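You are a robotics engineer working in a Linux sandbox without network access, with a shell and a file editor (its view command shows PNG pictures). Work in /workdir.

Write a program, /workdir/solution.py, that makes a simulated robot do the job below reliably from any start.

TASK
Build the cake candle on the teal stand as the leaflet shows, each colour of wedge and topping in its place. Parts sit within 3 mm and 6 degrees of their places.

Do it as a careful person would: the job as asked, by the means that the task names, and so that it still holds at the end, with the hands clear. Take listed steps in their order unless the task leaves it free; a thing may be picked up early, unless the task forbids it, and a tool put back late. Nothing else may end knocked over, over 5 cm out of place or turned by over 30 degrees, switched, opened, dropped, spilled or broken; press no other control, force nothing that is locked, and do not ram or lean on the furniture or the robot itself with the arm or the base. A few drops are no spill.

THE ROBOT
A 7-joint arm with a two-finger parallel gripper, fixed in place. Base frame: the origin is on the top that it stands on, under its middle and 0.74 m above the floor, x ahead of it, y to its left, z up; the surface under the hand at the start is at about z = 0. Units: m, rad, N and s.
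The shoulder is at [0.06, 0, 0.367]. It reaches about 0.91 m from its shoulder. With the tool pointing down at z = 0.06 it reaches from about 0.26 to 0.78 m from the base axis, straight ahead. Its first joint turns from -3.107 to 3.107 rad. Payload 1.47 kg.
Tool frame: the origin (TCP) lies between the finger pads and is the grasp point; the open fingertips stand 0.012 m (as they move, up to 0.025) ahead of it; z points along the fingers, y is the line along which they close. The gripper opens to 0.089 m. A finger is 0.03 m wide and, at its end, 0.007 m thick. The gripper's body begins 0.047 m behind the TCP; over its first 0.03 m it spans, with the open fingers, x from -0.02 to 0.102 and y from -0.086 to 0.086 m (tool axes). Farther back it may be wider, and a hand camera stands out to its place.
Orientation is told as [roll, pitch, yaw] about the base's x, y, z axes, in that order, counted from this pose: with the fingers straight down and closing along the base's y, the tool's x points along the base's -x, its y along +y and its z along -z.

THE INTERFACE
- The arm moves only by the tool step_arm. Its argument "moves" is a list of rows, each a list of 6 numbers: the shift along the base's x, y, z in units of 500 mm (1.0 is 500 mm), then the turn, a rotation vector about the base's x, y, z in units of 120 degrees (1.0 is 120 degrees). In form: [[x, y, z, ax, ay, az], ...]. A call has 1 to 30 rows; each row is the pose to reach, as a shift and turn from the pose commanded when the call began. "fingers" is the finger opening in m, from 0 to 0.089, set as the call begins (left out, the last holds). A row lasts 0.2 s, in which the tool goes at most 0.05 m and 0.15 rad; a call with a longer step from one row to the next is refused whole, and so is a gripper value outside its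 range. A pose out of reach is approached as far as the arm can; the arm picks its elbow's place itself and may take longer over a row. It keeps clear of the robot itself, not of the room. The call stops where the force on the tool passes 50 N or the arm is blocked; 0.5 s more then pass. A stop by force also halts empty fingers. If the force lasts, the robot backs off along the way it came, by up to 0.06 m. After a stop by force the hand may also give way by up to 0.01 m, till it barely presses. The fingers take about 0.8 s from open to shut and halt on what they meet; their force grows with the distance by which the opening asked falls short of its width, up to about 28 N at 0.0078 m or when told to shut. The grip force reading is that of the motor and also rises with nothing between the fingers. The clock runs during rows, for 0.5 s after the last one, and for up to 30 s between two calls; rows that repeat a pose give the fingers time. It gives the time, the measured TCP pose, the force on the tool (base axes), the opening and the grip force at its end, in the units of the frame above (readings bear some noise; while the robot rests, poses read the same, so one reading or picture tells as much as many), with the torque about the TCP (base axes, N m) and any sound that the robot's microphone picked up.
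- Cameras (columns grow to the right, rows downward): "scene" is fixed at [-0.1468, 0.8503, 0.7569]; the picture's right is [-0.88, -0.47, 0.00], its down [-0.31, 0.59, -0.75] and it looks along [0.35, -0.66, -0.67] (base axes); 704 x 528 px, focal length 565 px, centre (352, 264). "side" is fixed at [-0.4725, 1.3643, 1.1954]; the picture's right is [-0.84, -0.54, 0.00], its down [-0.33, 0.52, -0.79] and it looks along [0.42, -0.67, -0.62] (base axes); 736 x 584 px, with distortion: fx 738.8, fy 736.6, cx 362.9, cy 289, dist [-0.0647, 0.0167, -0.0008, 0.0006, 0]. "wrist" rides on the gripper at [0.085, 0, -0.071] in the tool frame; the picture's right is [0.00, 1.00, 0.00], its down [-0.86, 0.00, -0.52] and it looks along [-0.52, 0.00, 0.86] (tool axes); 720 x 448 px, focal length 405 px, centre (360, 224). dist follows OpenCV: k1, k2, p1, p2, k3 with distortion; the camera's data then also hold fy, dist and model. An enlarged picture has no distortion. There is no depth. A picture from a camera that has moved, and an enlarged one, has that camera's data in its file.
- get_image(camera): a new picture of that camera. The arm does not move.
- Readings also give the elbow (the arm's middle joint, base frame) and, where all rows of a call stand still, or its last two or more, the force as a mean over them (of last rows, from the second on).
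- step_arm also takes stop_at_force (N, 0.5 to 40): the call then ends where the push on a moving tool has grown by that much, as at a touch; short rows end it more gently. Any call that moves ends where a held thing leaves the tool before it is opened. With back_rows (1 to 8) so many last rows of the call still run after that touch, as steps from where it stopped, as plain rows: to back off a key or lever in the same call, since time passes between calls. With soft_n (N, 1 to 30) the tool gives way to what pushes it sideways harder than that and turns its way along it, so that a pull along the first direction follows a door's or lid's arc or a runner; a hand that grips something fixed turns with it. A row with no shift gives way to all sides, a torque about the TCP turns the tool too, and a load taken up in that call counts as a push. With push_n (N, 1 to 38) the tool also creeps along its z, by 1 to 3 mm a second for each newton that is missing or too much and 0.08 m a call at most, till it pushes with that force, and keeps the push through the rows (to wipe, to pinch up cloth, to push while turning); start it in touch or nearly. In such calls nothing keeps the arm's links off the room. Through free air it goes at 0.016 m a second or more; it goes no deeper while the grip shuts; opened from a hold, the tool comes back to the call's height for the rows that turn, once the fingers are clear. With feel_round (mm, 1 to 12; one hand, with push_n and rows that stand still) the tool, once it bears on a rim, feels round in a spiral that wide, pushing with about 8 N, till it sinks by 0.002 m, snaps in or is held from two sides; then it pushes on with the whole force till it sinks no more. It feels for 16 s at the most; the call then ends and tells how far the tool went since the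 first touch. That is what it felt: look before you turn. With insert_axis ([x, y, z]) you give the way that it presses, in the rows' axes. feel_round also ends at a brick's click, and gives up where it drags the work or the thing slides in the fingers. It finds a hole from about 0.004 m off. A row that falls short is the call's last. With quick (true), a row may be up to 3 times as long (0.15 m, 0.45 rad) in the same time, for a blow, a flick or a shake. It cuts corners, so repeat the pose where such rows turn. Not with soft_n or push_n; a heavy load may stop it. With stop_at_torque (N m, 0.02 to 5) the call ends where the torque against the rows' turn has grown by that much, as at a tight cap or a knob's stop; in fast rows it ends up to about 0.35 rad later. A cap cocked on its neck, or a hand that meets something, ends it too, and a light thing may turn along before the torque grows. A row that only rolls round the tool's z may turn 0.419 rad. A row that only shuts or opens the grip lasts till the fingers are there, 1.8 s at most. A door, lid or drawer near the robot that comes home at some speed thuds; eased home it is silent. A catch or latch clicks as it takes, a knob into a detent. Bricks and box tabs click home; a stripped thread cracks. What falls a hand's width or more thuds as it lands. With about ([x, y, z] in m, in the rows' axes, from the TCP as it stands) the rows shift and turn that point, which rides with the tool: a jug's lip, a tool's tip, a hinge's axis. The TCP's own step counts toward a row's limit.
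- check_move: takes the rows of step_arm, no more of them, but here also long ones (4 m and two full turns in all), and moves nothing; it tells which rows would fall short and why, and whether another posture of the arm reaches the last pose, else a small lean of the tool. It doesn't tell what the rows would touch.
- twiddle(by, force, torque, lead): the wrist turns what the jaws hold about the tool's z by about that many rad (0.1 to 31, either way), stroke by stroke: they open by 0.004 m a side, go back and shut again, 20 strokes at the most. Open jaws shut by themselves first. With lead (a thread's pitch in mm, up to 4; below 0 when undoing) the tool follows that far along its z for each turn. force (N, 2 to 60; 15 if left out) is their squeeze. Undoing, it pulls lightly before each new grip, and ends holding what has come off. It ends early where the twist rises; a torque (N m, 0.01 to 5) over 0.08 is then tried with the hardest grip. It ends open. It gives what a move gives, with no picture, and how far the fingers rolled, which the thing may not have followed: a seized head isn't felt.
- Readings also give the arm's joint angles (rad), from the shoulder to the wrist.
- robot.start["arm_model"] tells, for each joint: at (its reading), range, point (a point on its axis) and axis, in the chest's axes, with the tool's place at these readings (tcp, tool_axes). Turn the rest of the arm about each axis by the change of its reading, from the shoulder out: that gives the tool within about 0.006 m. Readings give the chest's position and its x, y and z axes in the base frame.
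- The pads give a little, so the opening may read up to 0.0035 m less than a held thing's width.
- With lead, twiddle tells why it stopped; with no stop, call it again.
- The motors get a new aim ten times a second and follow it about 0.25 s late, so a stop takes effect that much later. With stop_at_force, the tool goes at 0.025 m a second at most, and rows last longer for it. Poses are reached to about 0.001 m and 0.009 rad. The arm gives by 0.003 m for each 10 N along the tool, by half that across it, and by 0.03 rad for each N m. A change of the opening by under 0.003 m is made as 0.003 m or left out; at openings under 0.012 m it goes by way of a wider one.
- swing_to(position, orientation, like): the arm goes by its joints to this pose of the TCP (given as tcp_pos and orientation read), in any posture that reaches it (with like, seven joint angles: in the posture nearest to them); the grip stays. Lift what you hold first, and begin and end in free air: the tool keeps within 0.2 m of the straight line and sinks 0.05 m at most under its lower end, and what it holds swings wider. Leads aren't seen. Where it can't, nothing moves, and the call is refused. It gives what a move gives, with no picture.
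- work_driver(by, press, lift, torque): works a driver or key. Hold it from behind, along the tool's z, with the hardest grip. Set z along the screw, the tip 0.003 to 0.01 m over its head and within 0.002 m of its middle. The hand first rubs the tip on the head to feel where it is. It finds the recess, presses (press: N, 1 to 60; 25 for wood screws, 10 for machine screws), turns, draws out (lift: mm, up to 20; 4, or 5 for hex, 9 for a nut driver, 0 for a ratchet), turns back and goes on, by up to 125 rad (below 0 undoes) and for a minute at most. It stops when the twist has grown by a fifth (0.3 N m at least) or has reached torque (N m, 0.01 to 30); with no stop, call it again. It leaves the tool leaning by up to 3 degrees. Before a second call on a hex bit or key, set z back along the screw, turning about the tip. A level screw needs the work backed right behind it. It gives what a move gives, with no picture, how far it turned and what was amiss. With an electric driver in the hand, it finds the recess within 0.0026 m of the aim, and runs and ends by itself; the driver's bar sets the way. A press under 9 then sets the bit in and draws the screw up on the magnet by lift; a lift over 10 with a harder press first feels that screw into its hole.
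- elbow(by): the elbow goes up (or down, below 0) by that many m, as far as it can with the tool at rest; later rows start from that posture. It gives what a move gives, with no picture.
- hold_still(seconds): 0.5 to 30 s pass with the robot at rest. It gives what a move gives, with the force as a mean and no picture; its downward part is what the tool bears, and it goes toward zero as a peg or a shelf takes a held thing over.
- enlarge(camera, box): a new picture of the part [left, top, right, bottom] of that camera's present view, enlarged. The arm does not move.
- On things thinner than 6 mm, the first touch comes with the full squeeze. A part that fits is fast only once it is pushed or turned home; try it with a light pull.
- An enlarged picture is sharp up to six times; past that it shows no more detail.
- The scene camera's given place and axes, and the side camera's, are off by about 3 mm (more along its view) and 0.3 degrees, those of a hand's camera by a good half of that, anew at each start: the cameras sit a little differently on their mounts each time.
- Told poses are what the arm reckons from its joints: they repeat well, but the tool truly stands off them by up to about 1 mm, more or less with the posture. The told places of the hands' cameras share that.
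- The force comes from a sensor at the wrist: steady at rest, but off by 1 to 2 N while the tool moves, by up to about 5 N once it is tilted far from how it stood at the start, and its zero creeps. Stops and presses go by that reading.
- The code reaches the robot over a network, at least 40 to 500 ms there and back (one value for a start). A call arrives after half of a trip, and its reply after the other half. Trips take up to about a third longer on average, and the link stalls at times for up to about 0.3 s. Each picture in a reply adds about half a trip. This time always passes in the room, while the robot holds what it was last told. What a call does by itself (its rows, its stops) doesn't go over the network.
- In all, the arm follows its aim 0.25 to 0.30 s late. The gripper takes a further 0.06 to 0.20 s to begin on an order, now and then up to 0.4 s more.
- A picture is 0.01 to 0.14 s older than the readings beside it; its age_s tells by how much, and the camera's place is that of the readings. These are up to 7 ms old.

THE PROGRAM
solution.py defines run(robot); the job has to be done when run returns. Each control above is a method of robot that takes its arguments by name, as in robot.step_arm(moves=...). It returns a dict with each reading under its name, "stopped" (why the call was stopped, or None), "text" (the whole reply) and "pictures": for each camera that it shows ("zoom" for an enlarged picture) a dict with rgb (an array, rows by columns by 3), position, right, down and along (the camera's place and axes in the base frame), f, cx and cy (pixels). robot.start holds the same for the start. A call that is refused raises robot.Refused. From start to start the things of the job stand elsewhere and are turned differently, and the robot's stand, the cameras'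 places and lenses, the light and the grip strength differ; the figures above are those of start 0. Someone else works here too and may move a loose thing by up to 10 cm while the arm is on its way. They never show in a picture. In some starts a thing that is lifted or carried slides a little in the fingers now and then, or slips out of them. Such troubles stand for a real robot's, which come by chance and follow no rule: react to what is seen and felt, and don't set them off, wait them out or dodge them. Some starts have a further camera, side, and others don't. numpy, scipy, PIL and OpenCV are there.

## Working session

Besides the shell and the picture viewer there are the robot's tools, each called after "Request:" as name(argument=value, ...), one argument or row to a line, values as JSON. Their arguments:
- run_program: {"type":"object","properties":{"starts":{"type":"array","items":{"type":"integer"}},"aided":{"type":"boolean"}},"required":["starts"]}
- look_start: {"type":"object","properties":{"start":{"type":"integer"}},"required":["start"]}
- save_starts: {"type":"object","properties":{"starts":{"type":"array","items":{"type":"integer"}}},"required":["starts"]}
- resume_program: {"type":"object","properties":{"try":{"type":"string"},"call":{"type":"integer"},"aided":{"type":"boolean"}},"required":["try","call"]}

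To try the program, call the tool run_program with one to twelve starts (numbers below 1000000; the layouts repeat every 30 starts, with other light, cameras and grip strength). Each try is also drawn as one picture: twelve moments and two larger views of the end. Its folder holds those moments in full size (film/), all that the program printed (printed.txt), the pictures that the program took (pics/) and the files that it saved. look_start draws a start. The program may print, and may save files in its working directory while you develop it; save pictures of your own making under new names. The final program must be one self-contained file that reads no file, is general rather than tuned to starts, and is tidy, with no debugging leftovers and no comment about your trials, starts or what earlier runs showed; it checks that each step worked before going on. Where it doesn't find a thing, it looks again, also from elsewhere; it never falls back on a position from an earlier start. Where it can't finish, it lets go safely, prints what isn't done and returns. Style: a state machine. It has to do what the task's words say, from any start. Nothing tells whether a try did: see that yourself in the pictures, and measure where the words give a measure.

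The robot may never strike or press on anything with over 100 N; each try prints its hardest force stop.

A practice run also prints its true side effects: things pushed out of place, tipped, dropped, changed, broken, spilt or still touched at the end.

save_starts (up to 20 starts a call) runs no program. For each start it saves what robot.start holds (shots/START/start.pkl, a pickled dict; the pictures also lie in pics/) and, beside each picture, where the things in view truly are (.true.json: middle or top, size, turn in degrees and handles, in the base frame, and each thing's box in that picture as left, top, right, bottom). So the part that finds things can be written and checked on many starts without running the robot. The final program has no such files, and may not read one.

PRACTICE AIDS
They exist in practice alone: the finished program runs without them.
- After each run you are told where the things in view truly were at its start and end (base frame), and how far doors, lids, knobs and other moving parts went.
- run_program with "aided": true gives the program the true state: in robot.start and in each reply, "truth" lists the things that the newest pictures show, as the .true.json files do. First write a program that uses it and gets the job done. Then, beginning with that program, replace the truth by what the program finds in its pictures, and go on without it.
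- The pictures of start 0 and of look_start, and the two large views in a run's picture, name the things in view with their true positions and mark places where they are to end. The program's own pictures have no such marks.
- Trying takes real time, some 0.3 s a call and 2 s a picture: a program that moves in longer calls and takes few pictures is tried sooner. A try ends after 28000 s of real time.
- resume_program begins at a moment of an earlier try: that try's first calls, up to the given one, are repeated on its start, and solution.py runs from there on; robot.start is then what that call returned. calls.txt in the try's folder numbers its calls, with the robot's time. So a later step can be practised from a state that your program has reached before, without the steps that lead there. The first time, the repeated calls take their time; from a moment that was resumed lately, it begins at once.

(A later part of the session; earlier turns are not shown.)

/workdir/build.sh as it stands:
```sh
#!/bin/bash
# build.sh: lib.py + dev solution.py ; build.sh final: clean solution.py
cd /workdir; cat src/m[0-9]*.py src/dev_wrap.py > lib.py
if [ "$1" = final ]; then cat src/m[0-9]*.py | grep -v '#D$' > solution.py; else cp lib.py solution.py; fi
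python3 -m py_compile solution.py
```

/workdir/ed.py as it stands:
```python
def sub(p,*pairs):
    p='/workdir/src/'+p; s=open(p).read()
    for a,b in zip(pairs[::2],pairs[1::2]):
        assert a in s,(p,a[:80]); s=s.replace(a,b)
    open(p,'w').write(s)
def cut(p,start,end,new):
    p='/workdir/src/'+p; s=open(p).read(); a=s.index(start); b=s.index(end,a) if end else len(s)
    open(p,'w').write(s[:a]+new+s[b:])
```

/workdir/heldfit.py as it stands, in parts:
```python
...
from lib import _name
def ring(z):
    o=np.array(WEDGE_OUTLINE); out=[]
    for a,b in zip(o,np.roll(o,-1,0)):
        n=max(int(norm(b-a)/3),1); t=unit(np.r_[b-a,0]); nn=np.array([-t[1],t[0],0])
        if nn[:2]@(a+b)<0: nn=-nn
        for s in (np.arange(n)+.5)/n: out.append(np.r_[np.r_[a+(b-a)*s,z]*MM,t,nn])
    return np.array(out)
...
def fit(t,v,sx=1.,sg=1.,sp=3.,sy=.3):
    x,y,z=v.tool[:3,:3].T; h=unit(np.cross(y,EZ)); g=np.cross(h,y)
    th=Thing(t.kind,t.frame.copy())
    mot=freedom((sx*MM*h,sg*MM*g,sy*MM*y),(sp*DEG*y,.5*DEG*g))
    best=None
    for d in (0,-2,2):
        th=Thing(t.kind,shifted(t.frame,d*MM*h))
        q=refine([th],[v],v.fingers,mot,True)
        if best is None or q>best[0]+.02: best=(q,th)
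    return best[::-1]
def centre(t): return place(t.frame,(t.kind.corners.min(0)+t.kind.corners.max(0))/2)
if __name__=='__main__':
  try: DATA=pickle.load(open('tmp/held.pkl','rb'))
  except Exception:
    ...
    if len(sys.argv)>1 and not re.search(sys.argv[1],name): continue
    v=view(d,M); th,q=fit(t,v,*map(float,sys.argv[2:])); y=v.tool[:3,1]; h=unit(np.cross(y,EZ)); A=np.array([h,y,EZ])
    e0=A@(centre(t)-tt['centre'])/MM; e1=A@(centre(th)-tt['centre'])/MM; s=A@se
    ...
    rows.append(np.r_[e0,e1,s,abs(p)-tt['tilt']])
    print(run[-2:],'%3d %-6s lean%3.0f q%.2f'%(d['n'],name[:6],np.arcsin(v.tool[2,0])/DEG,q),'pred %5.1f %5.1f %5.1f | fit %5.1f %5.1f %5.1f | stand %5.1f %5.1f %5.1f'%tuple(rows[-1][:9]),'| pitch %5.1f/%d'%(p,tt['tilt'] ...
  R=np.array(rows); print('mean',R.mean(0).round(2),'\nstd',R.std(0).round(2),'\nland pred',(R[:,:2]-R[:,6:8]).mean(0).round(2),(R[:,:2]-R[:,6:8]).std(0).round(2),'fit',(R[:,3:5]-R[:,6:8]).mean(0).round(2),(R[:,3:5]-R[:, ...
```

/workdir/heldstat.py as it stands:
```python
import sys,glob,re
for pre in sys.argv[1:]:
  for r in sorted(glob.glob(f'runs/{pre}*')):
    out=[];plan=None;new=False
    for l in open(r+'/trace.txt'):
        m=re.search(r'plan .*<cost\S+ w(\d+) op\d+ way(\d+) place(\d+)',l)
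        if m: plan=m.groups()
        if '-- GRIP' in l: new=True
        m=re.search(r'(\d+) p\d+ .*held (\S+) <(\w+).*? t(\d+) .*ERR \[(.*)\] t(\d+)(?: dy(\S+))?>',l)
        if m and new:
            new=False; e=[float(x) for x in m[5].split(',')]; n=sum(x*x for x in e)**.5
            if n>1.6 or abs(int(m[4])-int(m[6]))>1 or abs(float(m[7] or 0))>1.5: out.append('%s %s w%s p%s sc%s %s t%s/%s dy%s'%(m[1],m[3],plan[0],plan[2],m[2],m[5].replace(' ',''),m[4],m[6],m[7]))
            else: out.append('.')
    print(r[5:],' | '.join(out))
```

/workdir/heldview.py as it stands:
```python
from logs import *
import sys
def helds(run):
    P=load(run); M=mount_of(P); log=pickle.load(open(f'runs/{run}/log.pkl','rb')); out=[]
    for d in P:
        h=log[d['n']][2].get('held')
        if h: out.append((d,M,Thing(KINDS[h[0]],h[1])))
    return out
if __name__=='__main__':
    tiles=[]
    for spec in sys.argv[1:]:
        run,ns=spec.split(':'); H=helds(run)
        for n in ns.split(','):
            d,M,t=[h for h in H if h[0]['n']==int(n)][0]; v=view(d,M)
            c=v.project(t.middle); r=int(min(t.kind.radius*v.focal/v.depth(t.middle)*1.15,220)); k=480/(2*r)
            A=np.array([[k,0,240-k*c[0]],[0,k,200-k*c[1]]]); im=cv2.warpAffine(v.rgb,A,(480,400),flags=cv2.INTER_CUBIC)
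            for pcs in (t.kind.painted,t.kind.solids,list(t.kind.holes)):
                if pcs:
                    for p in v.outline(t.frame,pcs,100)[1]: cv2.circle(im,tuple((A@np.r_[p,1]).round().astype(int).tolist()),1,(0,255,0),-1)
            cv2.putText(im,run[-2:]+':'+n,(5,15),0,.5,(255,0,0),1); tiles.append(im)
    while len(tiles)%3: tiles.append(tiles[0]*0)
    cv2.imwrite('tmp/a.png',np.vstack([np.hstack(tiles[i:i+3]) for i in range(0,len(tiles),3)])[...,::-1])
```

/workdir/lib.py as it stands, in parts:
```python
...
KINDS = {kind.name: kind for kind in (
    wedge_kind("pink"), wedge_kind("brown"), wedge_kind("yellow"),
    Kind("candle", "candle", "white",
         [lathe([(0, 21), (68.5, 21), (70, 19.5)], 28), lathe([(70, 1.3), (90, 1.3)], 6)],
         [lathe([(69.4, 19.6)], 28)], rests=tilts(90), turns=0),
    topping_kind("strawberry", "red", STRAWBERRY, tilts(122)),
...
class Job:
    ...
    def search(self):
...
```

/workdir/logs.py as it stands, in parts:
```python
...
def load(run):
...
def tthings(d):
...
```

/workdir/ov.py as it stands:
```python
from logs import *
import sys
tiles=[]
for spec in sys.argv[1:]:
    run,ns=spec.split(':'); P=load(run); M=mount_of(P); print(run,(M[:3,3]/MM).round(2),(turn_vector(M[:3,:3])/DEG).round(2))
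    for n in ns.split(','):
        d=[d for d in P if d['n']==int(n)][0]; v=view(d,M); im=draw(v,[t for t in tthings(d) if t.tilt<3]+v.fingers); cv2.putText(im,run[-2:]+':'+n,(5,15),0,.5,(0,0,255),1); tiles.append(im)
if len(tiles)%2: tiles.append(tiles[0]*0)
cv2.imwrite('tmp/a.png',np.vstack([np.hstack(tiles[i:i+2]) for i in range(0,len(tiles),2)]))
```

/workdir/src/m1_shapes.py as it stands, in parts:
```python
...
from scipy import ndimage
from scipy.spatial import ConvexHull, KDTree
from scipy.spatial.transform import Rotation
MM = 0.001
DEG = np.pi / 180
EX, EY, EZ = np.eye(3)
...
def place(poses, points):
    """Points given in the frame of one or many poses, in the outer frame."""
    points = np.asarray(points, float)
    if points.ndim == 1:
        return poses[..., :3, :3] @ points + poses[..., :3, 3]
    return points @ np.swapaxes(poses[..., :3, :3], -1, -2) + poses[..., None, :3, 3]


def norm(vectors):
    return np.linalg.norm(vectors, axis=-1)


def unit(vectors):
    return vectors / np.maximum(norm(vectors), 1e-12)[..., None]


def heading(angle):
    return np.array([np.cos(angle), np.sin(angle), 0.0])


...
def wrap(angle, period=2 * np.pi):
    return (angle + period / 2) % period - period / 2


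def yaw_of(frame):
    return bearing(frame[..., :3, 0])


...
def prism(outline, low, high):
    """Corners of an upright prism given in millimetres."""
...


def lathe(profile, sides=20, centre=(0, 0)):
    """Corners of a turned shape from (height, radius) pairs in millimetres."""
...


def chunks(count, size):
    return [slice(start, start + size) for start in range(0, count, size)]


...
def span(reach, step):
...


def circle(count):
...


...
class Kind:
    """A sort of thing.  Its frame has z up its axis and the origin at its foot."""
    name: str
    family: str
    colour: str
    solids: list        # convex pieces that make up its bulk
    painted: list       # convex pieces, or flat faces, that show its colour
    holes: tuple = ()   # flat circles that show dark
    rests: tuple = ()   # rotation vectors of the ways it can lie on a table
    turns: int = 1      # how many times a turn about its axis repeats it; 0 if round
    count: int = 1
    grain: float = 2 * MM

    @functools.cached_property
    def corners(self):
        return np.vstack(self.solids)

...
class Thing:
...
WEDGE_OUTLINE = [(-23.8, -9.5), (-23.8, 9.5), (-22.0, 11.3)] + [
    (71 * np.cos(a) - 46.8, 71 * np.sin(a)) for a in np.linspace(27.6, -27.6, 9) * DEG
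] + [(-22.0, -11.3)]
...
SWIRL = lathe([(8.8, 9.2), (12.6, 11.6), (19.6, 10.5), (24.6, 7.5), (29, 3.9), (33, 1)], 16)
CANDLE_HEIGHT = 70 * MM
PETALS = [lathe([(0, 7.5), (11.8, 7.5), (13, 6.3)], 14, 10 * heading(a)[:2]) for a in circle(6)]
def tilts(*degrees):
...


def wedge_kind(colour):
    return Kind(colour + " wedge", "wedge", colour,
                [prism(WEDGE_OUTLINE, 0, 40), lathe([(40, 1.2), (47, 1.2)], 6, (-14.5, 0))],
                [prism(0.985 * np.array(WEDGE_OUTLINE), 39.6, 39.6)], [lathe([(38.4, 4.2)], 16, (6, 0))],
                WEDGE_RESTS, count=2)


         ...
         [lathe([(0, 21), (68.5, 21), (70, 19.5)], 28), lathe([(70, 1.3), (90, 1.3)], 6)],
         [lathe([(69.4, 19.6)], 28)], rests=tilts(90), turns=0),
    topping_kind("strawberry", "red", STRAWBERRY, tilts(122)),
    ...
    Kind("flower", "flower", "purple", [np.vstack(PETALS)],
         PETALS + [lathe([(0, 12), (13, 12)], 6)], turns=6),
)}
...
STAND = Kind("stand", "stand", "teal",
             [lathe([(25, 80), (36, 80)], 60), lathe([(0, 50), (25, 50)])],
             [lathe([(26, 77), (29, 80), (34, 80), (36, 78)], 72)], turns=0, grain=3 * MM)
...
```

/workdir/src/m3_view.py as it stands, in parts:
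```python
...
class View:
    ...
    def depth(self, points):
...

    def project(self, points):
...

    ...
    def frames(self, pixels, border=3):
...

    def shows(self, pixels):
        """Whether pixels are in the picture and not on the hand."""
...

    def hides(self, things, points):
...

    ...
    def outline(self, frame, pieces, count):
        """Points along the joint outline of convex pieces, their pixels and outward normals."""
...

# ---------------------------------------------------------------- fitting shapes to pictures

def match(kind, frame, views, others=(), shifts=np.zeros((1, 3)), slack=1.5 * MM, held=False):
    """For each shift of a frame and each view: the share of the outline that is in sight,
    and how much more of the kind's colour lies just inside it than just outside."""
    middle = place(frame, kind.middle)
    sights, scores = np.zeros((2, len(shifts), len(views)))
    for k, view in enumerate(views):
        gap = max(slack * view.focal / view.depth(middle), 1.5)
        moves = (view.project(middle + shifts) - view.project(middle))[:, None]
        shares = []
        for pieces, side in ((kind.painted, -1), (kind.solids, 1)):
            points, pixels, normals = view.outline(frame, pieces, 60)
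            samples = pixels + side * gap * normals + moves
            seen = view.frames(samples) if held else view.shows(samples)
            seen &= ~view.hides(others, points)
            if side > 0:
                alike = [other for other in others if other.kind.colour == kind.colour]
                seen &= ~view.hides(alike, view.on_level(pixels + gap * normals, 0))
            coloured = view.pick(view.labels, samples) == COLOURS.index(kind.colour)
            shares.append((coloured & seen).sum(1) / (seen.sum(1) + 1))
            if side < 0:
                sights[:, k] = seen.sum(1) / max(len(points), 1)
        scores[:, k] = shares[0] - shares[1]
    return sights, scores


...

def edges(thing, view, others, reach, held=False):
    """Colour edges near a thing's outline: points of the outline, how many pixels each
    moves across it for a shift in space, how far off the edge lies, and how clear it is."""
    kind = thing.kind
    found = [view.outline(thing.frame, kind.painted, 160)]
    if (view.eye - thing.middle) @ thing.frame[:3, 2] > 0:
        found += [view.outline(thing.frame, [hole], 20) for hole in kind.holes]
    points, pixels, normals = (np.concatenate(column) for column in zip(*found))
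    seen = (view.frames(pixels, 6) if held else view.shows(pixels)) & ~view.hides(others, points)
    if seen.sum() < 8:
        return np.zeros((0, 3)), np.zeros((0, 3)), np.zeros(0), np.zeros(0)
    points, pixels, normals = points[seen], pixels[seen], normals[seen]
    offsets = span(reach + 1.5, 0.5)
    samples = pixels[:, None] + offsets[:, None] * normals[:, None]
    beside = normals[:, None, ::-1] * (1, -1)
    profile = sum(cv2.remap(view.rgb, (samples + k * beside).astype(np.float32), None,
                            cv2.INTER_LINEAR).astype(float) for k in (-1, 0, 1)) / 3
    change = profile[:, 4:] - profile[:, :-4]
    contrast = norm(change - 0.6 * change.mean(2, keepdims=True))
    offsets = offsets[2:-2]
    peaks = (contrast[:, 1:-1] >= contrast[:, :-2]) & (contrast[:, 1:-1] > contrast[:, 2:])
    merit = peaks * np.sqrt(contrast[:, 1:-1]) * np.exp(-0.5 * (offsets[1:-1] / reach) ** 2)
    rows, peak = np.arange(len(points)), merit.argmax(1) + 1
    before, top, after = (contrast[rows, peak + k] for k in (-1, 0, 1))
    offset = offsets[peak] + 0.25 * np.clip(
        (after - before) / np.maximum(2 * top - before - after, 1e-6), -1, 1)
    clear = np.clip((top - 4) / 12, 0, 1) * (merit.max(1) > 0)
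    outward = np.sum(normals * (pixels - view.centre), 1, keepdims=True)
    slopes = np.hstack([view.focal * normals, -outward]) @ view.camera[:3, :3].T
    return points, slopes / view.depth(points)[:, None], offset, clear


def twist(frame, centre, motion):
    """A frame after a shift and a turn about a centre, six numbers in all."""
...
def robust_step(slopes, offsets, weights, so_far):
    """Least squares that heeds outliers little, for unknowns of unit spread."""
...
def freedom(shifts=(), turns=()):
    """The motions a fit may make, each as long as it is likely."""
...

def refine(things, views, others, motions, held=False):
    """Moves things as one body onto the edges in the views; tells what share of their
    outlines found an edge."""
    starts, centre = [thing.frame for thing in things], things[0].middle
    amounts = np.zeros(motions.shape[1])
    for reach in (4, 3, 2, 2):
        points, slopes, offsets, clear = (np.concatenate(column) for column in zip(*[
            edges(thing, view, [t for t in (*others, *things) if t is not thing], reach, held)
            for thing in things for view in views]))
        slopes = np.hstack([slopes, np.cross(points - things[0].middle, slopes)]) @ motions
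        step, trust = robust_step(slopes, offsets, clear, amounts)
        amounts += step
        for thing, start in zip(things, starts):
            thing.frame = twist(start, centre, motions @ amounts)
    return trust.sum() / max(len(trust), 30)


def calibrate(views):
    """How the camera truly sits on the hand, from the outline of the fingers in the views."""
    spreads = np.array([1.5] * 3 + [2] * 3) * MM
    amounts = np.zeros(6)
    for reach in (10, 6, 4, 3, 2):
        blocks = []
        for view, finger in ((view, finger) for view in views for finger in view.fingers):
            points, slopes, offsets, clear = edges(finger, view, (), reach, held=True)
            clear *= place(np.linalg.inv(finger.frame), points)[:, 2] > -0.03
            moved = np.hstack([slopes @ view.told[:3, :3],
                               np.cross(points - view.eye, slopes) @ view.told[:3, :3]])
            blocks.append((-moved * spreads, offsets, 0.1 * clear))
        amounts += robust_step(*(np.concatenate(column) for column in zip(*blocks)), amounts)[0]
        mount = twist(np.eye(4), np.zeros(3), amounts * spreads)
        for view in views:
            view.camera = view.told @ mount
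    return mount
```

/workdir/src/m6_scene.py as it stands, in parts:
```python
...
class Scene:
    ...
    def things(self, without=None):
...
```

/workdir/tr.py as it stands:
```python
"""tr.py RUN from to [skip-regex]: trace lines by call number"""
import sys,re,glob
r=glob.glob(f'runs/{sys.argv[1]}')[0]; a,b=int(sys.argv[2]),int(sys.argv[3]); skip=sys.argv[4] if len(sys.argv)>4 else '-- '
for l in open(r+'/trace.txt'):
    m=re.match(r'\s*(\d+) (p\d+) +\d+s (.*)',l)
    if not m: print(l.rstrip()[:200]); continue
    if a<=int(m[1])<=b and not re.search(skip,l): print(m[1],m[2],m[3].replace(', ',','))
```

```bash
cd /workdir
python3 heldfit.py 'straw|blue|swirl' 1 1 3 | sort -k3,3 -s | cut -c1-130; python3 heldfit.py 'candle|flower'| sort -k3,3 -s
```

```text
mean [ 0.21 -0.01 -0.15 -0.84 -0.14  1.46  0.35 -0.12 -0.1   0.92] 
std [0.87 0.51 0.57 1.13 0.57 0.95 1.03 1.05 0.49 1.44] 
land pred [-0.13  0.11] [1.23 1.01] fit [-1.19 -0.02] [1.13 0.88]
62 236 bluebe lean -0 q0.60 pred  -0.9   0.6  -0.5 | fit  -1.4  -0.2   0.4 | stand  -0.5  -0.3  -1.2 | pitch  -0.8/1
62 293 bluebe lean  0 q0.72 pred   0.6   1.1   0.6 | fit  -2.1   0.6   2.1 | stand  -0.6   0.1  -1.1 | pitch  -2.0/1
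64 199 bluebe lean-10 q0.62 pred   1.6  -1.1   0.4 | fit   0.1  -1.5   0.6 | stand   0.6  -3.1  -0.3 | pitch  -2.6/0
64 239 bluebe lean  0 q0.61 pred  -0.1  -0.2  -0.4 | fit  -1.9  -0.7   1.7 | stand   0.9  -3.0   0.0 | pitch  -2.5/0
68 212 bluebe lean-10 q0.58 pred   0.3  -0.0   0.6 | fit  -0.4   0.4   1.0 | stand   1.1   1.1   0.0 | pitch  -1.4/0
68 266 bluebe lean-32 q0.61 pred   1.2   0.2  -0.1 | fit   0.4  -0.5   0.7 | stand   1.3  -0.8  -0.2 | pitch  -1.1/0
69 215 bluebe lean -0 q0.40 pred   0.9  -0.1  -2.4 | fit   3.0  -0.4  -1.9 | stand   1.1  -0.4   0.5 | pitch  -0.5/2
69 271 bluebe lean  0 q0.65 pred   0.8  -0.5   0.0 | fit  -0.9  -0.8   2.5 | stand   0.7  -1.0   0.0 | pitch  -1.9/0
72 190 bluebe lean -0 q0.73 pred   0.9  -0.1  -0.1 | fit  -0.2   0.1   1.3 | stand   0.4   1.4  -0.3 | pitch  -0.7/1
72 242 bluebe lean -0 q0.59 pred   0.3  -0.5   0.6 | fit   0.1  -1.2   1.1 | stand   0.6  -0.8  -0.4 | pitch  -0.6/1
73 202 bluebe lean -0 q0.64 pred  -0.4   0.1   0.1 | fit  -0.6   0.7   1.3 | stand   0.2   1.5   0.5 | pitch  -1.4/0
73 257 bluebe lean -0 q0.58 pred   0.4  -0.0  -0.4 | fit   0.4  -0.7   0.8 | stand  -1.0  -0.0   0.3 | pitch  -1.1/0
75 225 bluebe lean  0 q0.75 pred   0.7   0.5   0.2 | fit  -0.8   0.3   2.7 | stand  -0.2  -0.0   0.8 | pitch  -1.8/0
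75 280 bluebe lean  0 q0.61 pred   1.1  -0.1   0.6 | fit   0.3  -0.5   1.7 | stand   0.3  -0.2   0.4 | pitch  -0.8/1
62 207 cream  lean-10 q0.38 pred   2.0  -1.0   0.5 | fit  -0.4  -0.6   0.6 | stand   0.3   1.5  -0.4 | pitch  -0.1/4
62 276 cream  lean-10 q0.38 pred  -1.0   0.5   0.2 | fit  -0.2   0.1   0.3 | stand  -0.5  -0.7  -0.6 | pitch  -3.1/2
64 182 cream  lean-10 q0.36 pred   1.9   0.7   0.2 | fit   0.5   0.3   0.3 | stand   2.9  -0.0   0.4 | pitch  -3.5/1
64 221 cream  lean-10 q0.41 pred   1.1  -0.8  -0.6 | fit  -1.9  -0.0   0.8 | stand  -2.4  -0.2  -0.1 | pitch  -1.4/1
68 196 cream  lean  0 q0.44 pred   0.0   0.4  -0.9 | fit  -0.8   0.2   2.0 | stand   0.8  -0.9  -0.7 | pitch  -3.8/2
68 248 cream  lean  0 q0.42 pred   0.3  -0.4   0.0 | fit  -0.9  -0.4   2.4 | stand   1.4  -0.8  -0.5 | pitch  -3.6/2
69 199 cream  lean -0 q0.40 pred  -1.0  -0.2   0.3 | fit  -1.8   0.2   2.5 | stand  -0.4   0.2   0.1 | pitch   0.4/3
69 252 cream  lean -0 q0.39 pred  -0.3  -0.4  -0.3 | fit  -1.0   0.1   1.4 | stand  -0.2   0.5   0.3 | pitch  -2.3/2
72 174 cream  lean-10 q0.39 pred   0.8  -0.7   0.2 | fit  -0.0  -0.9   1.3 | stand   1.4   0.3  -0.1 | pitch  -1.7/2
72 225 cream  lean -0 q0.43 pred  -1.0   0.0  -0.0 | fit   1.0  -0.3   1.3 | stand   1.8  -0.0  -0.3 | pitch  -3.3/2
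73 179 cream  lean -0 q0.35 pred  -0.8   0.2  -0.9 | fit   0.6  -0.3   0.1 | stand  -0.0  -0.1  -0.1 | pitch  -2.7/2
73 239 cream  lean  0 q0.43 pred   0.6  -0.2  -0.8 | fit  -0.4  -0.3   1.7 | stand   0.1  -0.1   0.3 | pitch  -0.5/3
75 209 cream  lean -0 q0.42 pred  -1.6  -0.2   0.2 | fit  -1.1  -0.3   2.4 | stand   0.7  -0.4   0.2 | pitch  -2.8/1
75 261 cream  lean  0 q0.43 pred  -1.1  -0.1   0.0 | fit  -1.1  -0.1   1.7 | stand   0.5  -0.8   0.1 | pitch  -2.4/2
62 188 strawb lean -0 q0.67 pred  -1.3   0.3  -0.5 | fit  -2.5   0.1   1.5 | stand   0.4  -0.5  -0.7 | pitch  -1.7/0
62 257 strawb lean  0 q0.68 pred  -0.2  -0.0  -0.9 | fit  -1.4   0.3   0.7 | stand   0.3   0.6  -1.2 | pitch  -1.6/0
64 166 strawb lean  0 q0.68 pred  -0.7  -0.5   0.2 | fit  -3.2  -0.5   2.8 | stand  -1.7  -2.8   0.2 | pitch  -2.2/1
64 260 strawb lean -0 q0.62 pred   0.0   0.6  -0.4 | fit  -0.9   0.3   1.7 | stand   2.8   1.7  -0.4 | pitch  -2.0/1
68 179 strawb lean  0 q0.68 pred   0.6  -0.1  -0.3 | fit  -1.7  -0.1   1.4 | stand  -0.1  -0.1  -0.7 | pitch  -1.7/0
68 228 strawb lean -0 q0.71 pred   0.0  -0.2   0.2 | fit  -2.9  -0.3   2.5 | stand  -1.0  -0.2  -0.8 | pitch  -2.1/0
69 179 strawb lean-32 q0.77 pred  -0.4   0.6  -0.6 | fit  -1.3   0.7   0.8 | stand   1.5   1.0   0.6 | pitch  -2.5/0
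69 235 strawb lean  0 q0.66 pred   1.0   0.9   0.3 | fit  -1.5   1.2   3.1 | stand   1.0   0.7   0.0 | pitch  -2.2/0
72 158 strawb lean-20 q0.73 pred   1.2   0.1  -0.4 | fit  -1.1  -0.6   1.5 | stand   0.2  -0.6   0.0 | pitch  -1.5/0
72 207 strawb lean  0 q0.71 pred   0.0  -0.8   0.3 | fit  -2.1  -1.0   2.9 | stand  -0.5  -0.4  -0.3 | pitch  -2.9/0
73 162 strawb lean -0 q0.64 pred  -0.3  -0.6  -0.4 | fit  -1.5  -0.8   1.8 | stand  -1.0   0.7   0.1 | pitch  -1.6/1
73 221 strawb lean-10 q0.61 pred   0.9   0.3  -1.0 | fit  -0.3   0.2   1.0 | stand   0.8   0.7   0.2 | pitch  -1.6/0
75 192 strawb lean -0 q0.65 pred   0.6   0.7  -0.3 | fit  -1.5   0.5   1.9 | stand   0.4   0.6   0.4 | pitch  -1.7/0
75 242 strawb lean -0 q0.69 pred  -0.2   0.8   0.1 | fit  -1.4   1.0   2.9 | stand   0.5   0.6   0.6 | pitch  -1.6/0
mean [ 0.21 -0.2  -0.17  1.1  -0.35 -0.72  0.22 -0.59  0.1   1.05] 
std [0.88 0.57 0.54 0.75 0.62 0.83 0.77 1.08 0.55 0.83] 
land pred [-0.01  0.39] [0.88 0.76] fit [0.88 0.24] [0.82 0.81]
62 168 candle lean  0 q0.66 pred  -0.5  -0.2  -0.2 | fit  -0.0   0.2  -2.0 | stand   0.3   0.2  -0.1 | pitch   0.3/0
64 149 candle lean -0 q0.61 pred  -0.1  -1.2  -1.4 | fit   0.7  -1.4  -2.3 | stand   1.5  -2.6   0.5 | pitch  -0.5/0
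68 162 candle lean -0 q0.66 pred   0.4  -0.3   0.1 | fit   1.7  -0.8  -1.2 | stand   1.1  -0.7  -0.5 | pitch  -0.7/0
69 163 candle lean  0 q0.59 pred   0.5  -0.8  -0.1 | fit   1.1  -0.6  -0.8 | stand   0.7  -0.3   0.6 | pitch  -0.5/0
72 139 candle lean  0 q0.65 pred   2.0   0.3  -0.3 | fit   1.4  -0.7  -1.2 | stand   1.1   0.1   0.0 | pitch  -0.1/0
73 137 candle lean -0 q0.64 pred  -1.9   0.0   0.6 | fit   0.8  -0.7  -1.1 | stand  -0.7   0.0   0.2 | pitch   0.1/0
75 175 candle lean  0 q0.57 pred   0.1  -0.8  -0.1 | fit   1.8  -0.8  -1.1 | stand   0.8  -0.7   0.8 | pitch  -0.4/0
62 313 flower lean -0 q0.59 pred  -0.1   0.5  -0.6 | fit   0.8   0.2  -0.8 | stand  -0.0  -0.7  -0.6 | pitch   2.7/1
64 278 flower lean -0 q0.59 pred  -0.3  -1.0   0.8 | fit  -0.2  -1.1   0.2 | stand  -1.3  -2.9  -0.3 | pitch   2.7/0
68 283 flower lean-10 q0.60 pred   0.7  -0.7  -0.2 | fit   1.2  -0.9  -0.2 | stand   0.5  -1.3  -0.9 | pitch   2.3/0
69 287 flower lean-10 q0.71 pred  -0.2   0.4   0.4 | fit   0.5   0.5   0.8 | stand  -0.5  -0.2   0.2 | pitch   1.1/0
72 259 flower lean-20 q0.60 pred   0.4   0.3  -0.2 | fit   2.4   0.2   0.2 | stand   0.0   1.1   0.1 | pitch   1.1/0
73 274 flower lean-10 q0.69 pred   1.2   0.4  -0.5 | fit   2.3   0.5  -0.2 | stand   0.3   0.6   0.2 | pitch   2.2/0
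75 297 flower lean  0 q0.26 pred   0.8   0.2  -0.7 | fit   0.9   0.4  -0.3 | stand  -0.6  -0.8   1.2 | pitch  -1.1/0
```

```bash
cd /workdir; python3 tr.py 010_start69 200 222 '-- |cake'; sed -i 's/q=refine(\[th\],\[v\],v.fingers,mot,True)/q=refine([th],[v],v.fingers,mot,False)/' heldfit.py; for k in wedge straw blue swirl candle flower; do echo $k; python3 heldfit.py $k 0.8 1.0 3 | tail -3; done
```

```text
202 p41 short 0.17 [0.51,-0.21,0.17]
205 p42 seated 0.35 <cream swirl [409,65,78] t0 y-165 ERR [0.2,-0.3,-0.5] t0>
205 p42 misfit 0.78 0.00 True
205 p42 plan <blueberry [339,-126,14] t0 y-0 ERR [0.8,-0.5,0.7] t0> 5 <cost0.9 w20 op36 way0 place0 goal [447,27,62] t0 drop0.0>
208 p43 relocate 4 0.84 <blueberry [339,-126,14] t0 y0 ERR [0.9,-0.6,0.7] t0>
208 p43 near True room 15.00
212 p43 grip 19.80 20.00 [0.46,0.28,0.62]
215 p44 held 0.16 <blueberry [448,28,121] t0 y-91 ERR [0.5,0.7,-2.4] t2>
218 p44 short -1.34 [0.26,-0.11,-1.34]
221 p45 seated 0.66 <blueberry [449,28,76] t0 y-106 ERR [0.7,0.8,1.6] t0>
221 p45 misfit 1.49 0.00 True
wedge
mean [ 0.05 -0.06  0.29  0.42 -0.06  0.35  0.34  0.08  0.33  0.12] 
std [1.   0.48 0.91 0.84 0.54 0.68 1.03 0.94 0.41 0.63] 
land pred [-0.3  -0.13] [0.89 0.95] fit [ 0.08 -0.14] [0.97 0.85]
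straw
mean [ 0.1   0.14 -0.26 -1.32  0.1   1.56  0.26  0.15 -0.14  1.27] 
std [0.67 0.52 0.41 0.71 0.6  0.73 1.1  1.04 0.53 0.64] 
land pred [-0.16 -0.02] [1.17 0.86] fit [-1.58 -0.06] [0.95 0.88]
blue
mean [ 0.54 -0.01 -0.06 -0.1  -0.26  0.92  0.33 -0.4  -0.07  0.78] 
std [0.64 0.5  0.75 1.19 0.57 1.16 0.67 1.32 0.56 1.11] 
land pred [0.21 0.4 ] [0.76 1.16] fit [-0.43  0.15] [1.1  0.95]
swirl
mean [ 0.01 -0.16 -0.14 -0.07 -0.19  0.93  0.45 -0.12 -0.1  -0.03] 
std [1.13 0.46 0.46 0.95 0.34 0.65 1.22 0.61 0.34 1.87] 
land pred [-0.44 -0.04] [1.54 0.95] fit [-0.52 -0.07] [1.12 0.79]
candle
mean [ 0.06 -0.42 -0.2   1.26 -0.65 -1.54  0.68 -0.58  0.21  0.47] 
std [1.1  0.49 0.56 0.76 0.44 0.51 0.66 0.9  0.42 0.19] 
land pred [-0.62  0.17] [0.75 0.59] fit [ 0.58 -0.07] [0.73 0.61]
flower
mean [ 0.36  0.02 -0.14  1.68  0.01 -0.5  -0.24 -0.61 -0.01  1.09] 
std [0.55 0.56 0.51 0.94 0.63 0.42 0.58 1.24 0.63 0.49] 
land pred [0.6  0.62] [0.48 0.84] fit [1.92 0.62] [0.67 0.8 ]
```

```bash
cd /workdir; python3 - <<'E'
from ed import *
sub('m1_shapes.py',
'from scipy.spatial import ConvexHull','from scipy.linalg import block_diag\nfrom scipy.spatial import ConvexHull',
'''def chunks(count''','''def bands(outline, heights):
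    """Points on level lines round an upright prism given in millimetres, each with the
    direction of its line and that of its face."""
    rows = []
    for start, end in itertools.pairwise(np.array([*outline, outline[0]])):
        along, count = unit(np.r_[end - start, 0]), max(int(norm(end - start) / 3), 1)
        facing = np.cross(along, EZ) * np.sign(np.cross(along, EZ)[:2] @ start)
        rows += [(np.r_[start + (end - start) * (k + 0.5) / count, z] * MM, along, facing)
                 for k in range(count) for z in heights]
    return np.array(rows)


def chunks(count''',
'''    rests: tuple = ()   #''','''    lines: np.ndarray = None    # bands that show on its sides
    rests: tuple = ()   #''',
'''                [prism(0.985 * np.array(WEDGE_OUTLINE), 39.6, 39.6)], [lathe([(38.4, 4.2)], 16, (6, 0))],
                WEDGE_RESTS, count=2)''','''                [prism(0.985 * np.array(WEDGE_OUTLINE), 39.6, 39.6)],
                [lathe([(38.4, 4.2)], 16, (6, 0))],
                bands(WEDGE_OUTLINE, (0, 10.8, 15.8, 25.8, 29.3)), WEDGE_RESTS, count=2)''',
'''         [lathe([(69.4, 19.6)], 28)], rests=tilts(90), turns=0),''','''         [lathe([(69.4, 19.6)], 28)], (), bands([21 * heading(a)[:2] for a in circle(40)], (0,)),
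         tilts(90), turns=0),''',
'''PETALS + [lathe([(0, 12), (13, 12)], 6)], turns=6)''','''PETALS + [lathe([(0, 12), (13, 12)], 6)], [lathe([(11.4, 2.5)], 12)], turns=6)''',
'CANDLE_HEIGHT = 70 * MM','CANDLE_SEAT = 68.3 * MM')
sub('m6_scene.py','CANDLE_HEIGHT','CANDLE_SEAT')
cut('m3_view.py','def edges(','    offsets = span(reach','''def features(thing, view):
    """Where a thing should show edges: points, their pixels, the edges' normals in the
    picture, and which of them are on its outline."""
    kind, rotation = thing.kind, thing.frame[:3, :3]
    found = [view.outline(thing.frame, kind.painted, 160)]
    if (view.eye - thing.middle) @ rotation[:, 2] > 0:
        found += [view.outline(thing.frame, [hole], 20) for hole in kind.holes]
    if kind.lines is not None and view.depth(thing.middle) < 0.2:
        points = place(thing.frame, kind.lines[:, 0])
        facing = np.sum(unit(view.eye - points) * (kind.lines[:, 2] @ rotation.T), 1) > 0.25
        pixels = view.project(points)
        along = unit(view.project(points + MM * kind.lines[:, 1] @ rotation.T) - pixels)
        found.append((points[facing], pixels[facing], along[facing, ::-1] * (1, -1)))
    points, pixels, normals = (np.concatenate(column) for column in zip(*found))
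    return points, pixels, normals, np.arange(len(points)) < len(found[0][0])


def edges(thing, view, others, reach):
    """Colour edges near a thing's features: the points, how many pixels each moves across
    its edge for a shift in space and for a swelling, how far off the edge is and how clear."""
    points, pixels, normals, outer = features(thing, view)
    seen = view.frames(pixels, 6) if thing in view.fingers else view.shows(pixels)
    seen &= ~view.hides(others, points)
    if seen.sum() < 8:
        return np.zeros((0, 3)), np.zeros((0, 3)), np.zeros(0), np.zeros(0), np.zeros(0)
    points, pixels, normals, outer = points[seen], pixels[seen], normals[seen], outer[seen]
''')
sub('m3_view.py','''    return points, slopes / view.depth(points)[:, None], offset, clear''',
'''    depth = view.depth(points)
    return points, slopes / depth[:, None], outer * view.focal / depth, offset, clear''',
'''points, slopes, offsets, clear = edges(finger, view, (), reach, held=True)''','''points, slopes, _, offsets, clear = edges(finger, view, (), reach)''',
''', slack=1.5 * MM, held=False):''',''', slack=1.5 * MM):''',
'''            seen = view.frames(samples) if held else view.shows(samples)
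            seen &= ~view.hides(others, points)''','''            seen = view.shows(samples) & ~view.hides(others, points)''',
'''# ---------------------------------------------------------------- fitting shapes to pictures
''','''# ---------------------------------------------------------------- fitting shapes to pictures

ARM_ERROR = 0.7 * MM        # how far two views may disagree
SHAPE_ERROR = 0.3 * MM      # how far an outline may lie from its model's

''')
cut('m3_view.py','def refine(','def calibrate','''def refine(things, views, others, motions):
    """Moves things as one body onto the edges in the views, above all the first; tells what
    share of their features found an edge."""
    starts, centre = [thing.frame for thing in things], things[0].middle
    amounts = np.zeros(motions.shape[1])
    for reach in (4, 3, 2.5, 2.5):
        found, errors = [], []
        for view, thing in itertools.product(views, things):
            points, slopes, swells, offsets, clear = edges(
                thing, view, [t for t in (*others, *things) if t is not thing], reach)
            found.append((np.hstack([slopes, np.cross(points - things[0].middle, slopes)]),
                          offsets, clear))
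            errors.append(np.c_[ARM_ERROR * (view is not views[0]) * slopes, SHAPE_ERROR * swells])
        slopes, offsets, clear = (np.concatenate(column) for column in zip(*found))
        step, trust = robust_step(np.hstack([slopes @ motions, block_diag(*errors)]), offsets,
                                  0.3 * clear, np.r_[amounts, np.zeros(4 * len(errors))])
        amounts += step[:len(amounts)]
        for thing, start in zip(things, starts):
            thing.frame = twist(start, centre, motions @ amounts)
    return trust.sum() / 0.3 / max(len(trust), 30)


def fit_held(part, view):
    """Finds how a part has slid and turned between the pads; tells how well it then fits."""
    closing = view.tool[:3, 1]
    level = unit(np.cross(closing, EZ))
    up = np.cross(level, closing)
    family = part.kind.family
    roll, spin = {"topping": (2, 2), "flower": (0.3, 8)}.get(family, (0.3, 0.5))
    motions = freedom((0.9 * MM * level, 1.2 * MM * up, 0.3 * MM * closing),
                      (3 * DEG * closing, roll * DEG * level, spin * DEG * up))
    turns = span(15 * DEG, 15 * DEG)[:, None] * up if family == "flower" else (
        span(7 * DEG, 7 * DEG)[:, None] * closing)
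    fits = []
    for sink, twirl in itertools.product((0, 2.5, -2.5, 5, 7.5), turns):
        copy = Thing(part.kind, twist(part.frame, part.middle, np.r_[-sink * MM * up, twirl]))
        quality = refine([copy], [view], view.fingers, motions)
        fits.append((quality - 0.015 * abs(sink) - 0.04 * twirl.any(), quality, copy.frame))
    _, quality, part.frame = max(fits, key=lambda fit: fit[0])
    return quality


''')
E
./build.sh; python3 - <<'E'
s=open('/workdir/heldfit.py').read()
a=s.index('def ring'); b=s.index('def centre')
s=s[:a]+'''def fit(t,v):
    th=Thing(t.kind,t.frame.copy()); q=fit_held(th,v); return th,q
'''+s[b:]
s=s.replace("th,q=fit(t,v,*map(float,sys.argv[2:]))","th,q=fit(t,v)").replace("'| pitch %5.1f/%d'%(p,tt['tilt'])","'| pitch %5.1f/%d'%(p,tt['tilt']),'dy %.1f'%wrap(yaw_of(th.frame)/DEG-tt['yaw'],360/t.kind.turns) if t.kind.turns else ''")
s=s.replace("s=A@se\n","""s=A@se
    T=tthings(d); st=[x for x in T if x.kind is STAND][0]; body=[st]+[x for x in T if x.kind.family=='wedge' and abs(x.frame[2,3]-.03)<.002]; c0=st.middle
    refine(body,[v],[th]+[x for x in T if x not in body and norm(x.middle-th.middle)>.01],freedom((1.2*MM*EX,1.2*MM*EY,.5*MM*EZ))); s=A@(st.middle-c0)/MM
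""")
open('/workdir/heldfit.py','w').write(s)
E
for k in wedge straw blue swirl candle flower; do echo $k; python3 heldfit.py $k > tmp/o.txt; tail -3 tmp/o.txt; grep -E "^(71 103|69  50|75 297|69 215|62 207|68 134)" tmp/o.txt; done
```

```text
wedge
mean [ 0.05 -0.06  0.29  0.37 -0.06  0.37  0.48 -0.02  0.16  0.25] 
std [1.   0.48 0.91 0.77 0.5  0.62 0.74 0.62 0.46 0.45] 
land pred [-0.44 -0.03] [0.93 0.69] fit [-0.11 -0.04] [0.56 0.52]
68 134 yellow lean-32 q0.71 pred   0.9  -0.7   2.8 | fit   0.9  -0.5   0.8 | stand   1.1  -0.2   0.2 | pitch  -1.4/1 dy 0.2
69  50 pink w lean -0 q0.79 pred   1.6   0.7   2.7 | fit   1.6   0.8  -0.2 | stand   1.5  -0.0   0.5 | pitch  -6.3/6 dy 0.4
71 103 brown  lean-32 q0.43 pred   2.2  -0.2   3.6 | fit  -0.8   0.1   1.8 | stand   0.3   0.7   0.3 | pitch   2.0/4 dy 1.1
straw
mean [ 0.1   0.14 -0.26  0.12  0.11  0.2   0.53  0.11 -0.07  2.03] 
std [0.67 0.52 0.41 0.65 0.59 0.46 0.63 0.7  0.49 1.45] 
land pred [-0.43  0.02] [0.79 0.51] fit [-0.41 -0.01] [0.63 0.45]
blue
mean [ 0.54 -0.01 -0.06  0.6  -0.23  0.32  0.59 -0.22 -0.19  0.73] 
std [0.64 0.5  0.75 0.59 0.54 0.42 0.49 0.73 0.54 1.05] 
land pred [-0.05  0.21] [0.87 0.58] fit [ 0.01 -0.01] [0.71 0.34]
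69 215 bluebe lean -0 q0.63 pred   0.9  -0.1  -2.4 | fit   1.2  -0.4   0.7 | stand   0.9  -0.2   0.4 | pitch  -0.3/2 
swirl
mean [ 0.01 -0.16 -0.14  0.22 -0.14  0.92  0.58 -0.19  0.04  0.63] 
std [1.13 0.46 0.46 0.97 0.3  0.99 0.98 0.48 0.37 2.73] 
land pred [-0.58  0.03] [1.43 0.84] fit [-0.36  0.05] [1.25 0.65]
62 207 cream  lean-10 q0.34 pred   2.0  -1.0   0.5 | fit   1.9  -0.4   0.5 | stand   0.1   0.9  -0.2 | pitch   1.1/4 
candle
mean [ 0.06 -0.42 -0.2   0.54 -0.61 -0.75  0.5  -0.56  0.39  0.95] 
std [1.1  0.49 0.56 0.96 0.4  0.86 0.26 0.44 0.66 0.22] 
land pred [-0.44  0.14] [1.14 0.57] fit [ 0.04 -0.05] [1.05 0.28]
flower
mean [ 0.36  0.02 -0.14  0.77 -0.07  0.22 -0.06 -0.37  0.12  0.27] 
std [0.55 0.56 0.51 0.73 0.6  0.5  0.68 0.49 0.6  0.71] 
land pred [0.42 0.39] [0.42 0.32] fit [0.82 0.3 ] [0.51 0.29]
75 297 flower lean  0 q0.52 pred   0.8   0.2  -0.7 | fit   1.5  -0.1   0.2 | stand  -0.4  -0.5   1.1 | pitch   0.4/0 dy 0.7
```

```bash
cd /workdir; python3 heldfit.py 'swirl|candle' | sort -k3,3 -s| tail -21; cat > heldfv.py <<'E'
from heldfit import *
DATA=pickle.load(open('tmp/held.pkl','rb')); tiles=[]
for run,d,M,name,f,se,tt in DATA:
    if not re.search(sys.argv[1],name): continue
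    t=Thing(KINDS[name],f); v=view(d,M); th,q=fit(t,v)
    c=v.project(t.middle); r=int(min(t.kind.radius*v.focal/v.depth(t.middle)*1.0,220)); k=300/(2*r)
    A=np.array([[k,0,150-k*c[0]],[0,k,150-k*c[1]]]); im=cv2.warpAffine(v.rgb,A,(300,300),flags=cv2.INTER_CUBIC); im=(255*(im/255.)**.7).astype(np.uint8)
    p=features(th,v)[1]
    for p in p[v.shows(p)][::2]: cv2.circle(im,tuple((A@np.r_[p,1]).round().astype(int).tolist()),1,(0,255,0),-1)
    cv2.putText(im,run[-2:]+':%d'%d['n'],(5,15),0,.5,(255,0,0),1); tiles.append(im)
while len(tiles)%5: tiles.append(tiles[0]*0)
cv2.imwrite('tmp/a.png',np.vstack([np.hstack(tiles[i:i+5]) for i in range(0,len(tiles),5)][:4])[...,::-1])
E
rm tmp/a.png; python3 heldfv.py 'swirl|candle'
```

```text
62 168 candle lean  0 q0.70 pred  -0.5  -0.2  -0.2 | fit   0.1   0.1  -1.5 | stand   0.3   0.1  -1.1 | pitch  -1.1/0 
64 149 candle lean -0 q0.73 pred  -0.1  -1.2  -1.4 | fit   0.5  -1.3  -2.0 | stand   0.5  -1.3   0.1 | pitch  -1.0/0 
68 162 candle lean -0 q0.75 pred   0.4  -0.3   0.1 | fit   1.2  -0.7  -0.5 | stand   0.1  -0.5   0.7 | pitch  -1.3/0 
69 163 candle lean  0 q0.70 pred   0.5  -0.8  -0.1 | fit   1.0  -0.6  -0.5 | stand   0.4  -0.1   0.9 | pitch  -0.9/0 
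72 139 candle lean  0 q0.70 pred   2.0   0.3  -0.3 | fit   2.0  -0.4  -1.4 | stand   0.9  -0.9   1.0 | pitch  -0.9/0 
73 137 candle lean -0 q0.69 pred  -1.9   0.0   0.6 | fit  -1.3  -0.5   0.7 | stand   0.8  -0.5   0.4 | pitch   0.7/0 
75 175 candle lean  0 q0.61 pred   0.1  -0.8  -0.1 | fit   0.3  -0.8  -0.0 | stand   0.6  -0.7   0.6 | pitch   0.6/0 
62 207 cream  lean-10 q0.34 pred   2.0  -1.0   0.5 | fit   1.9  -0.4   0.5 | stand   0.1   0.9  -0.2 | pitch   1.1/4 
62 276 cream  lean-10 q0.44 pred  -1.0   0.5   0.2 | fit  -1.3   0.2   2.2 | stand  -0.7  -0.2  -0.4 | pitch   0.5/2 
64 182 cream  lean-10 q0.38 pred   1.9   0.7   0.2 | fit   1.7   0.4   0.3 | stand   1.5  -0.6  -0.2 | pitch   0.3/1 
64 221 cream  lean-10 q0.36 pred   1.1  -0.8  -0.6 | fit   0.7  -0.5  -0.8 | stand  -0.8   0.1   0.1 | pitch   0.8/1 
68 196 cream  lean  0 q0.46 pred   0.0   0.4  -0.9 | fit   0.9   0.2   0.3 | stand   0.0  -0.6   0.6 | pitch  -7.1/2 
68 248 cream  lean  0 q0.42 pred   0.3  -0.4   0.0 | fit   0.6  -0.4   0.6 | stand   0.7  -0.3   0.1 | pitch  -3.1/2 
69 199 cream  lean -0 q0.39 pred  -1.0  -0.2   0.3 | fit  -0.7  -0.1   1.0 | stand  -0.7   0.3   0.4 | pitch  -2.2/3 
69 252 cream  lean -0 q0.39 pred  -0.3  -0.4  -0.3 | fit  -0.2  -0.2   0.2 | stand  -0.2   0.6   0.3 | pitch  -1.4/2 
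72 174 cream  lean-10 q0.45 pred   0.8  -0.7   0.2 | fit   1.0  -0.8   0.5 | stand   1.1  -0.6   0.7 | pitch  -1.3/2 
72 225 cream  lean -0 q0.46 pred  -1.0   0.0  -0.0 | fit  -0.7  -0.2   2.6 | stand   2.0  -0.6  -0.5 | pitch  -2.8/2 
73 179 cream  lean -0 q0.44 pred  -0.8   0.2  -0.9 | fit   0.6   0.1   0.6 | stand   1.7  -0.6  -0.4 | pitch  -7.7/2 
73 239 cream  lean  0 q0.42 pred   0.6  -0.2  -0.8 | fit   0.2  -0.3   1.1 | stand   2.1  -0.3  -0.4 | pitch  -1.1/3 
75 209 cream  lean -0 q0.53 pred  -1.6  -0.2   0.2 | fit  -1.2  -0.1   3.0 | stand   0.7  -0.3   0.4 | pitch  -6.7/1 
75 261 cream  lean  0 q0.48 pred  -1.1  -0.1   0.0 | fit  -0.5  -0.0   0.9 | stand   0.5  -0.6   0.1 | pitch  -1.7/2 
```

View /workdir/tmp/a.png

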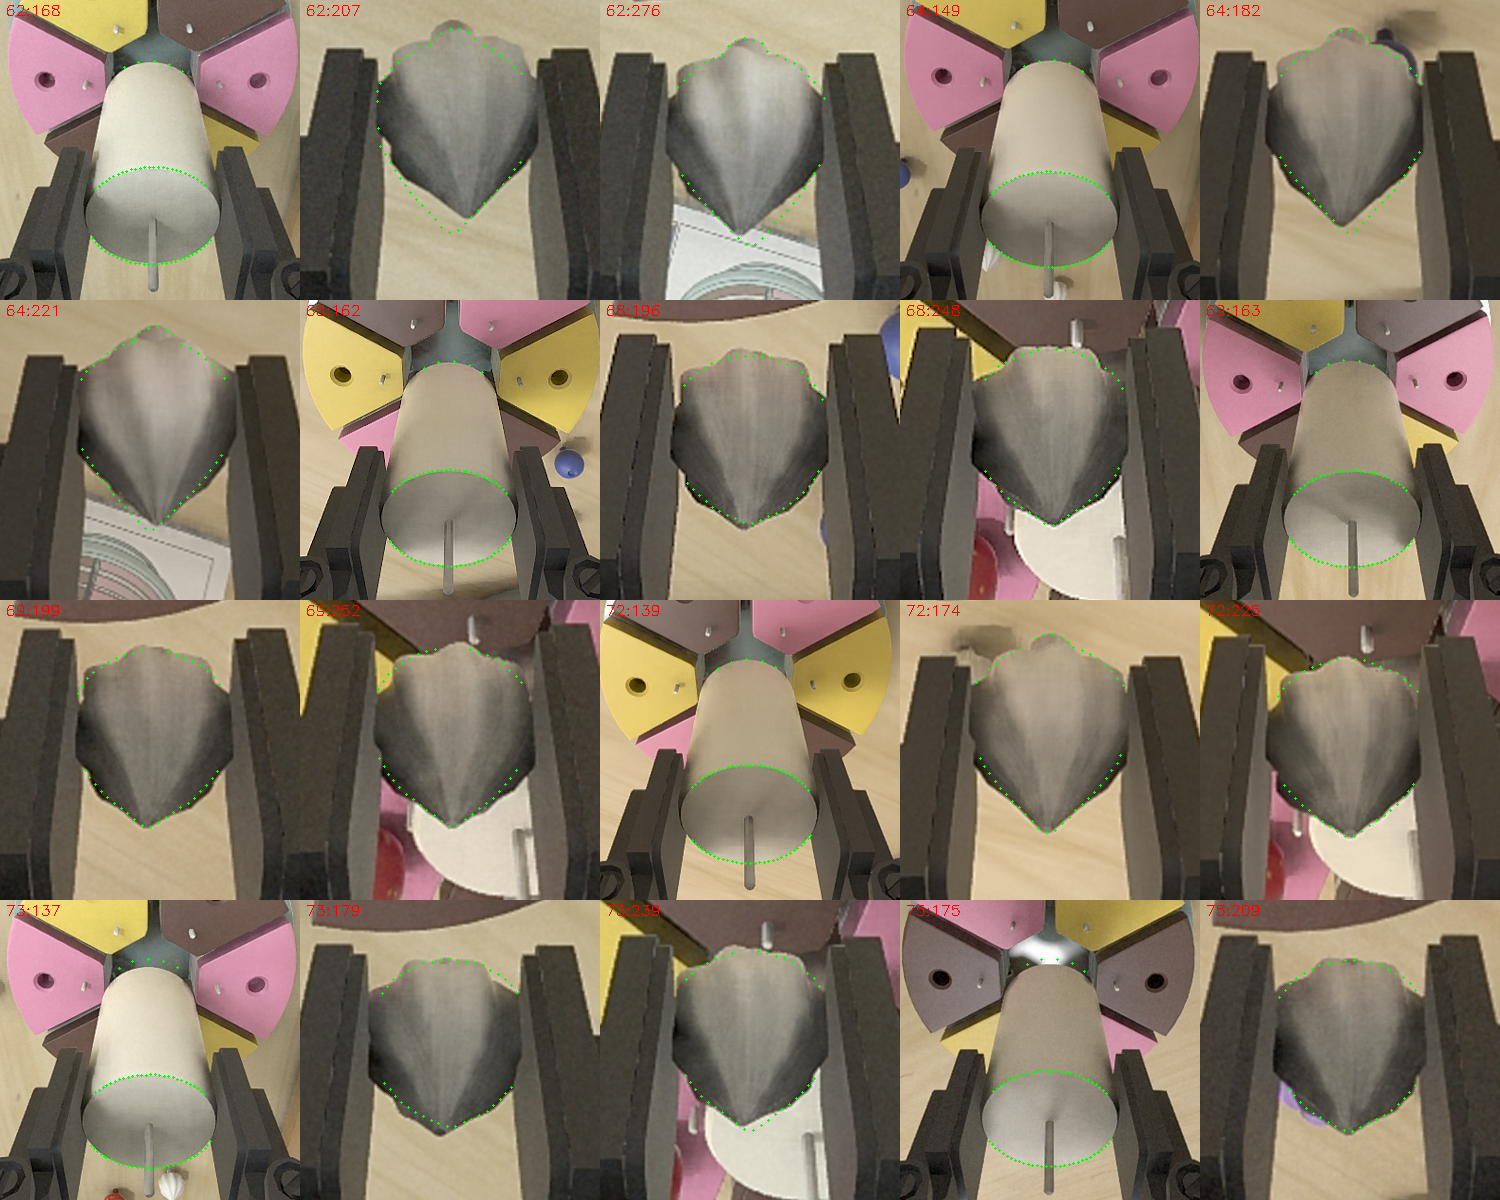

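```bash
cd /workdir; cat > cakefv.py <<'E'
from heldfit import *
DATA=pickle.load(open('tmp/held.pkl','rb')); tiles=[]
for run,d,M,name,f,se,tt in DATA:
    if run[-2:]+':%d'%d['n'] not in sys.argv[1:]: continue
    t=Thing(KINDS[name],f); v=view(d,M); th,q=fit(t,v)
    T=tthings(d); st=[x for x in T if x.kind is STAND][0]; body=[st]+[x for x in T if x.kind.family=='wedge' and abs(x.frame[2,3]-.03)<.002]; c0=st.middle
    oth=[th]+[x for x in T if x not in body and norm(x.middle-th.middle)>.01]
    refine(body,[v],oth,freedom((1.2*MM*EX,1.2*MM*EY,.5*MM*EZ))); print((st.middle-c0)/MM)
    im=v.rgb.copy()
    for b in body:
        for p in v.project(edges(b,v,oth+[x for x in body if x is not b],2)[0]): cv2.circle(im,tuple(p.round().astype(int).tolist()),1,(0,255,0),-1)
    cv2.putText(im,run[-2:]+':%d'%d['n'],(5,15),0,.5,(255,0,0),1); tiles.append(im)
cv2.imwrite('tmp/a.png',np.vstack([np.hstack(tiles[i:i+2]) for i in range(0,len(tiles),2)][:4])[...,::-1])
E
rm tmp/a.png; python3 cakefv.py 72:225 73:179 73:239 64:221
```

```text
[-0.77607596  0.36142946  0.09419987]
[-2.01726798  0.57824934 -0.46535999]
[-1.63074206 -0.78254471 -0.43353212]
[-1.69914715 -1.32186755 -0.36571389]
```

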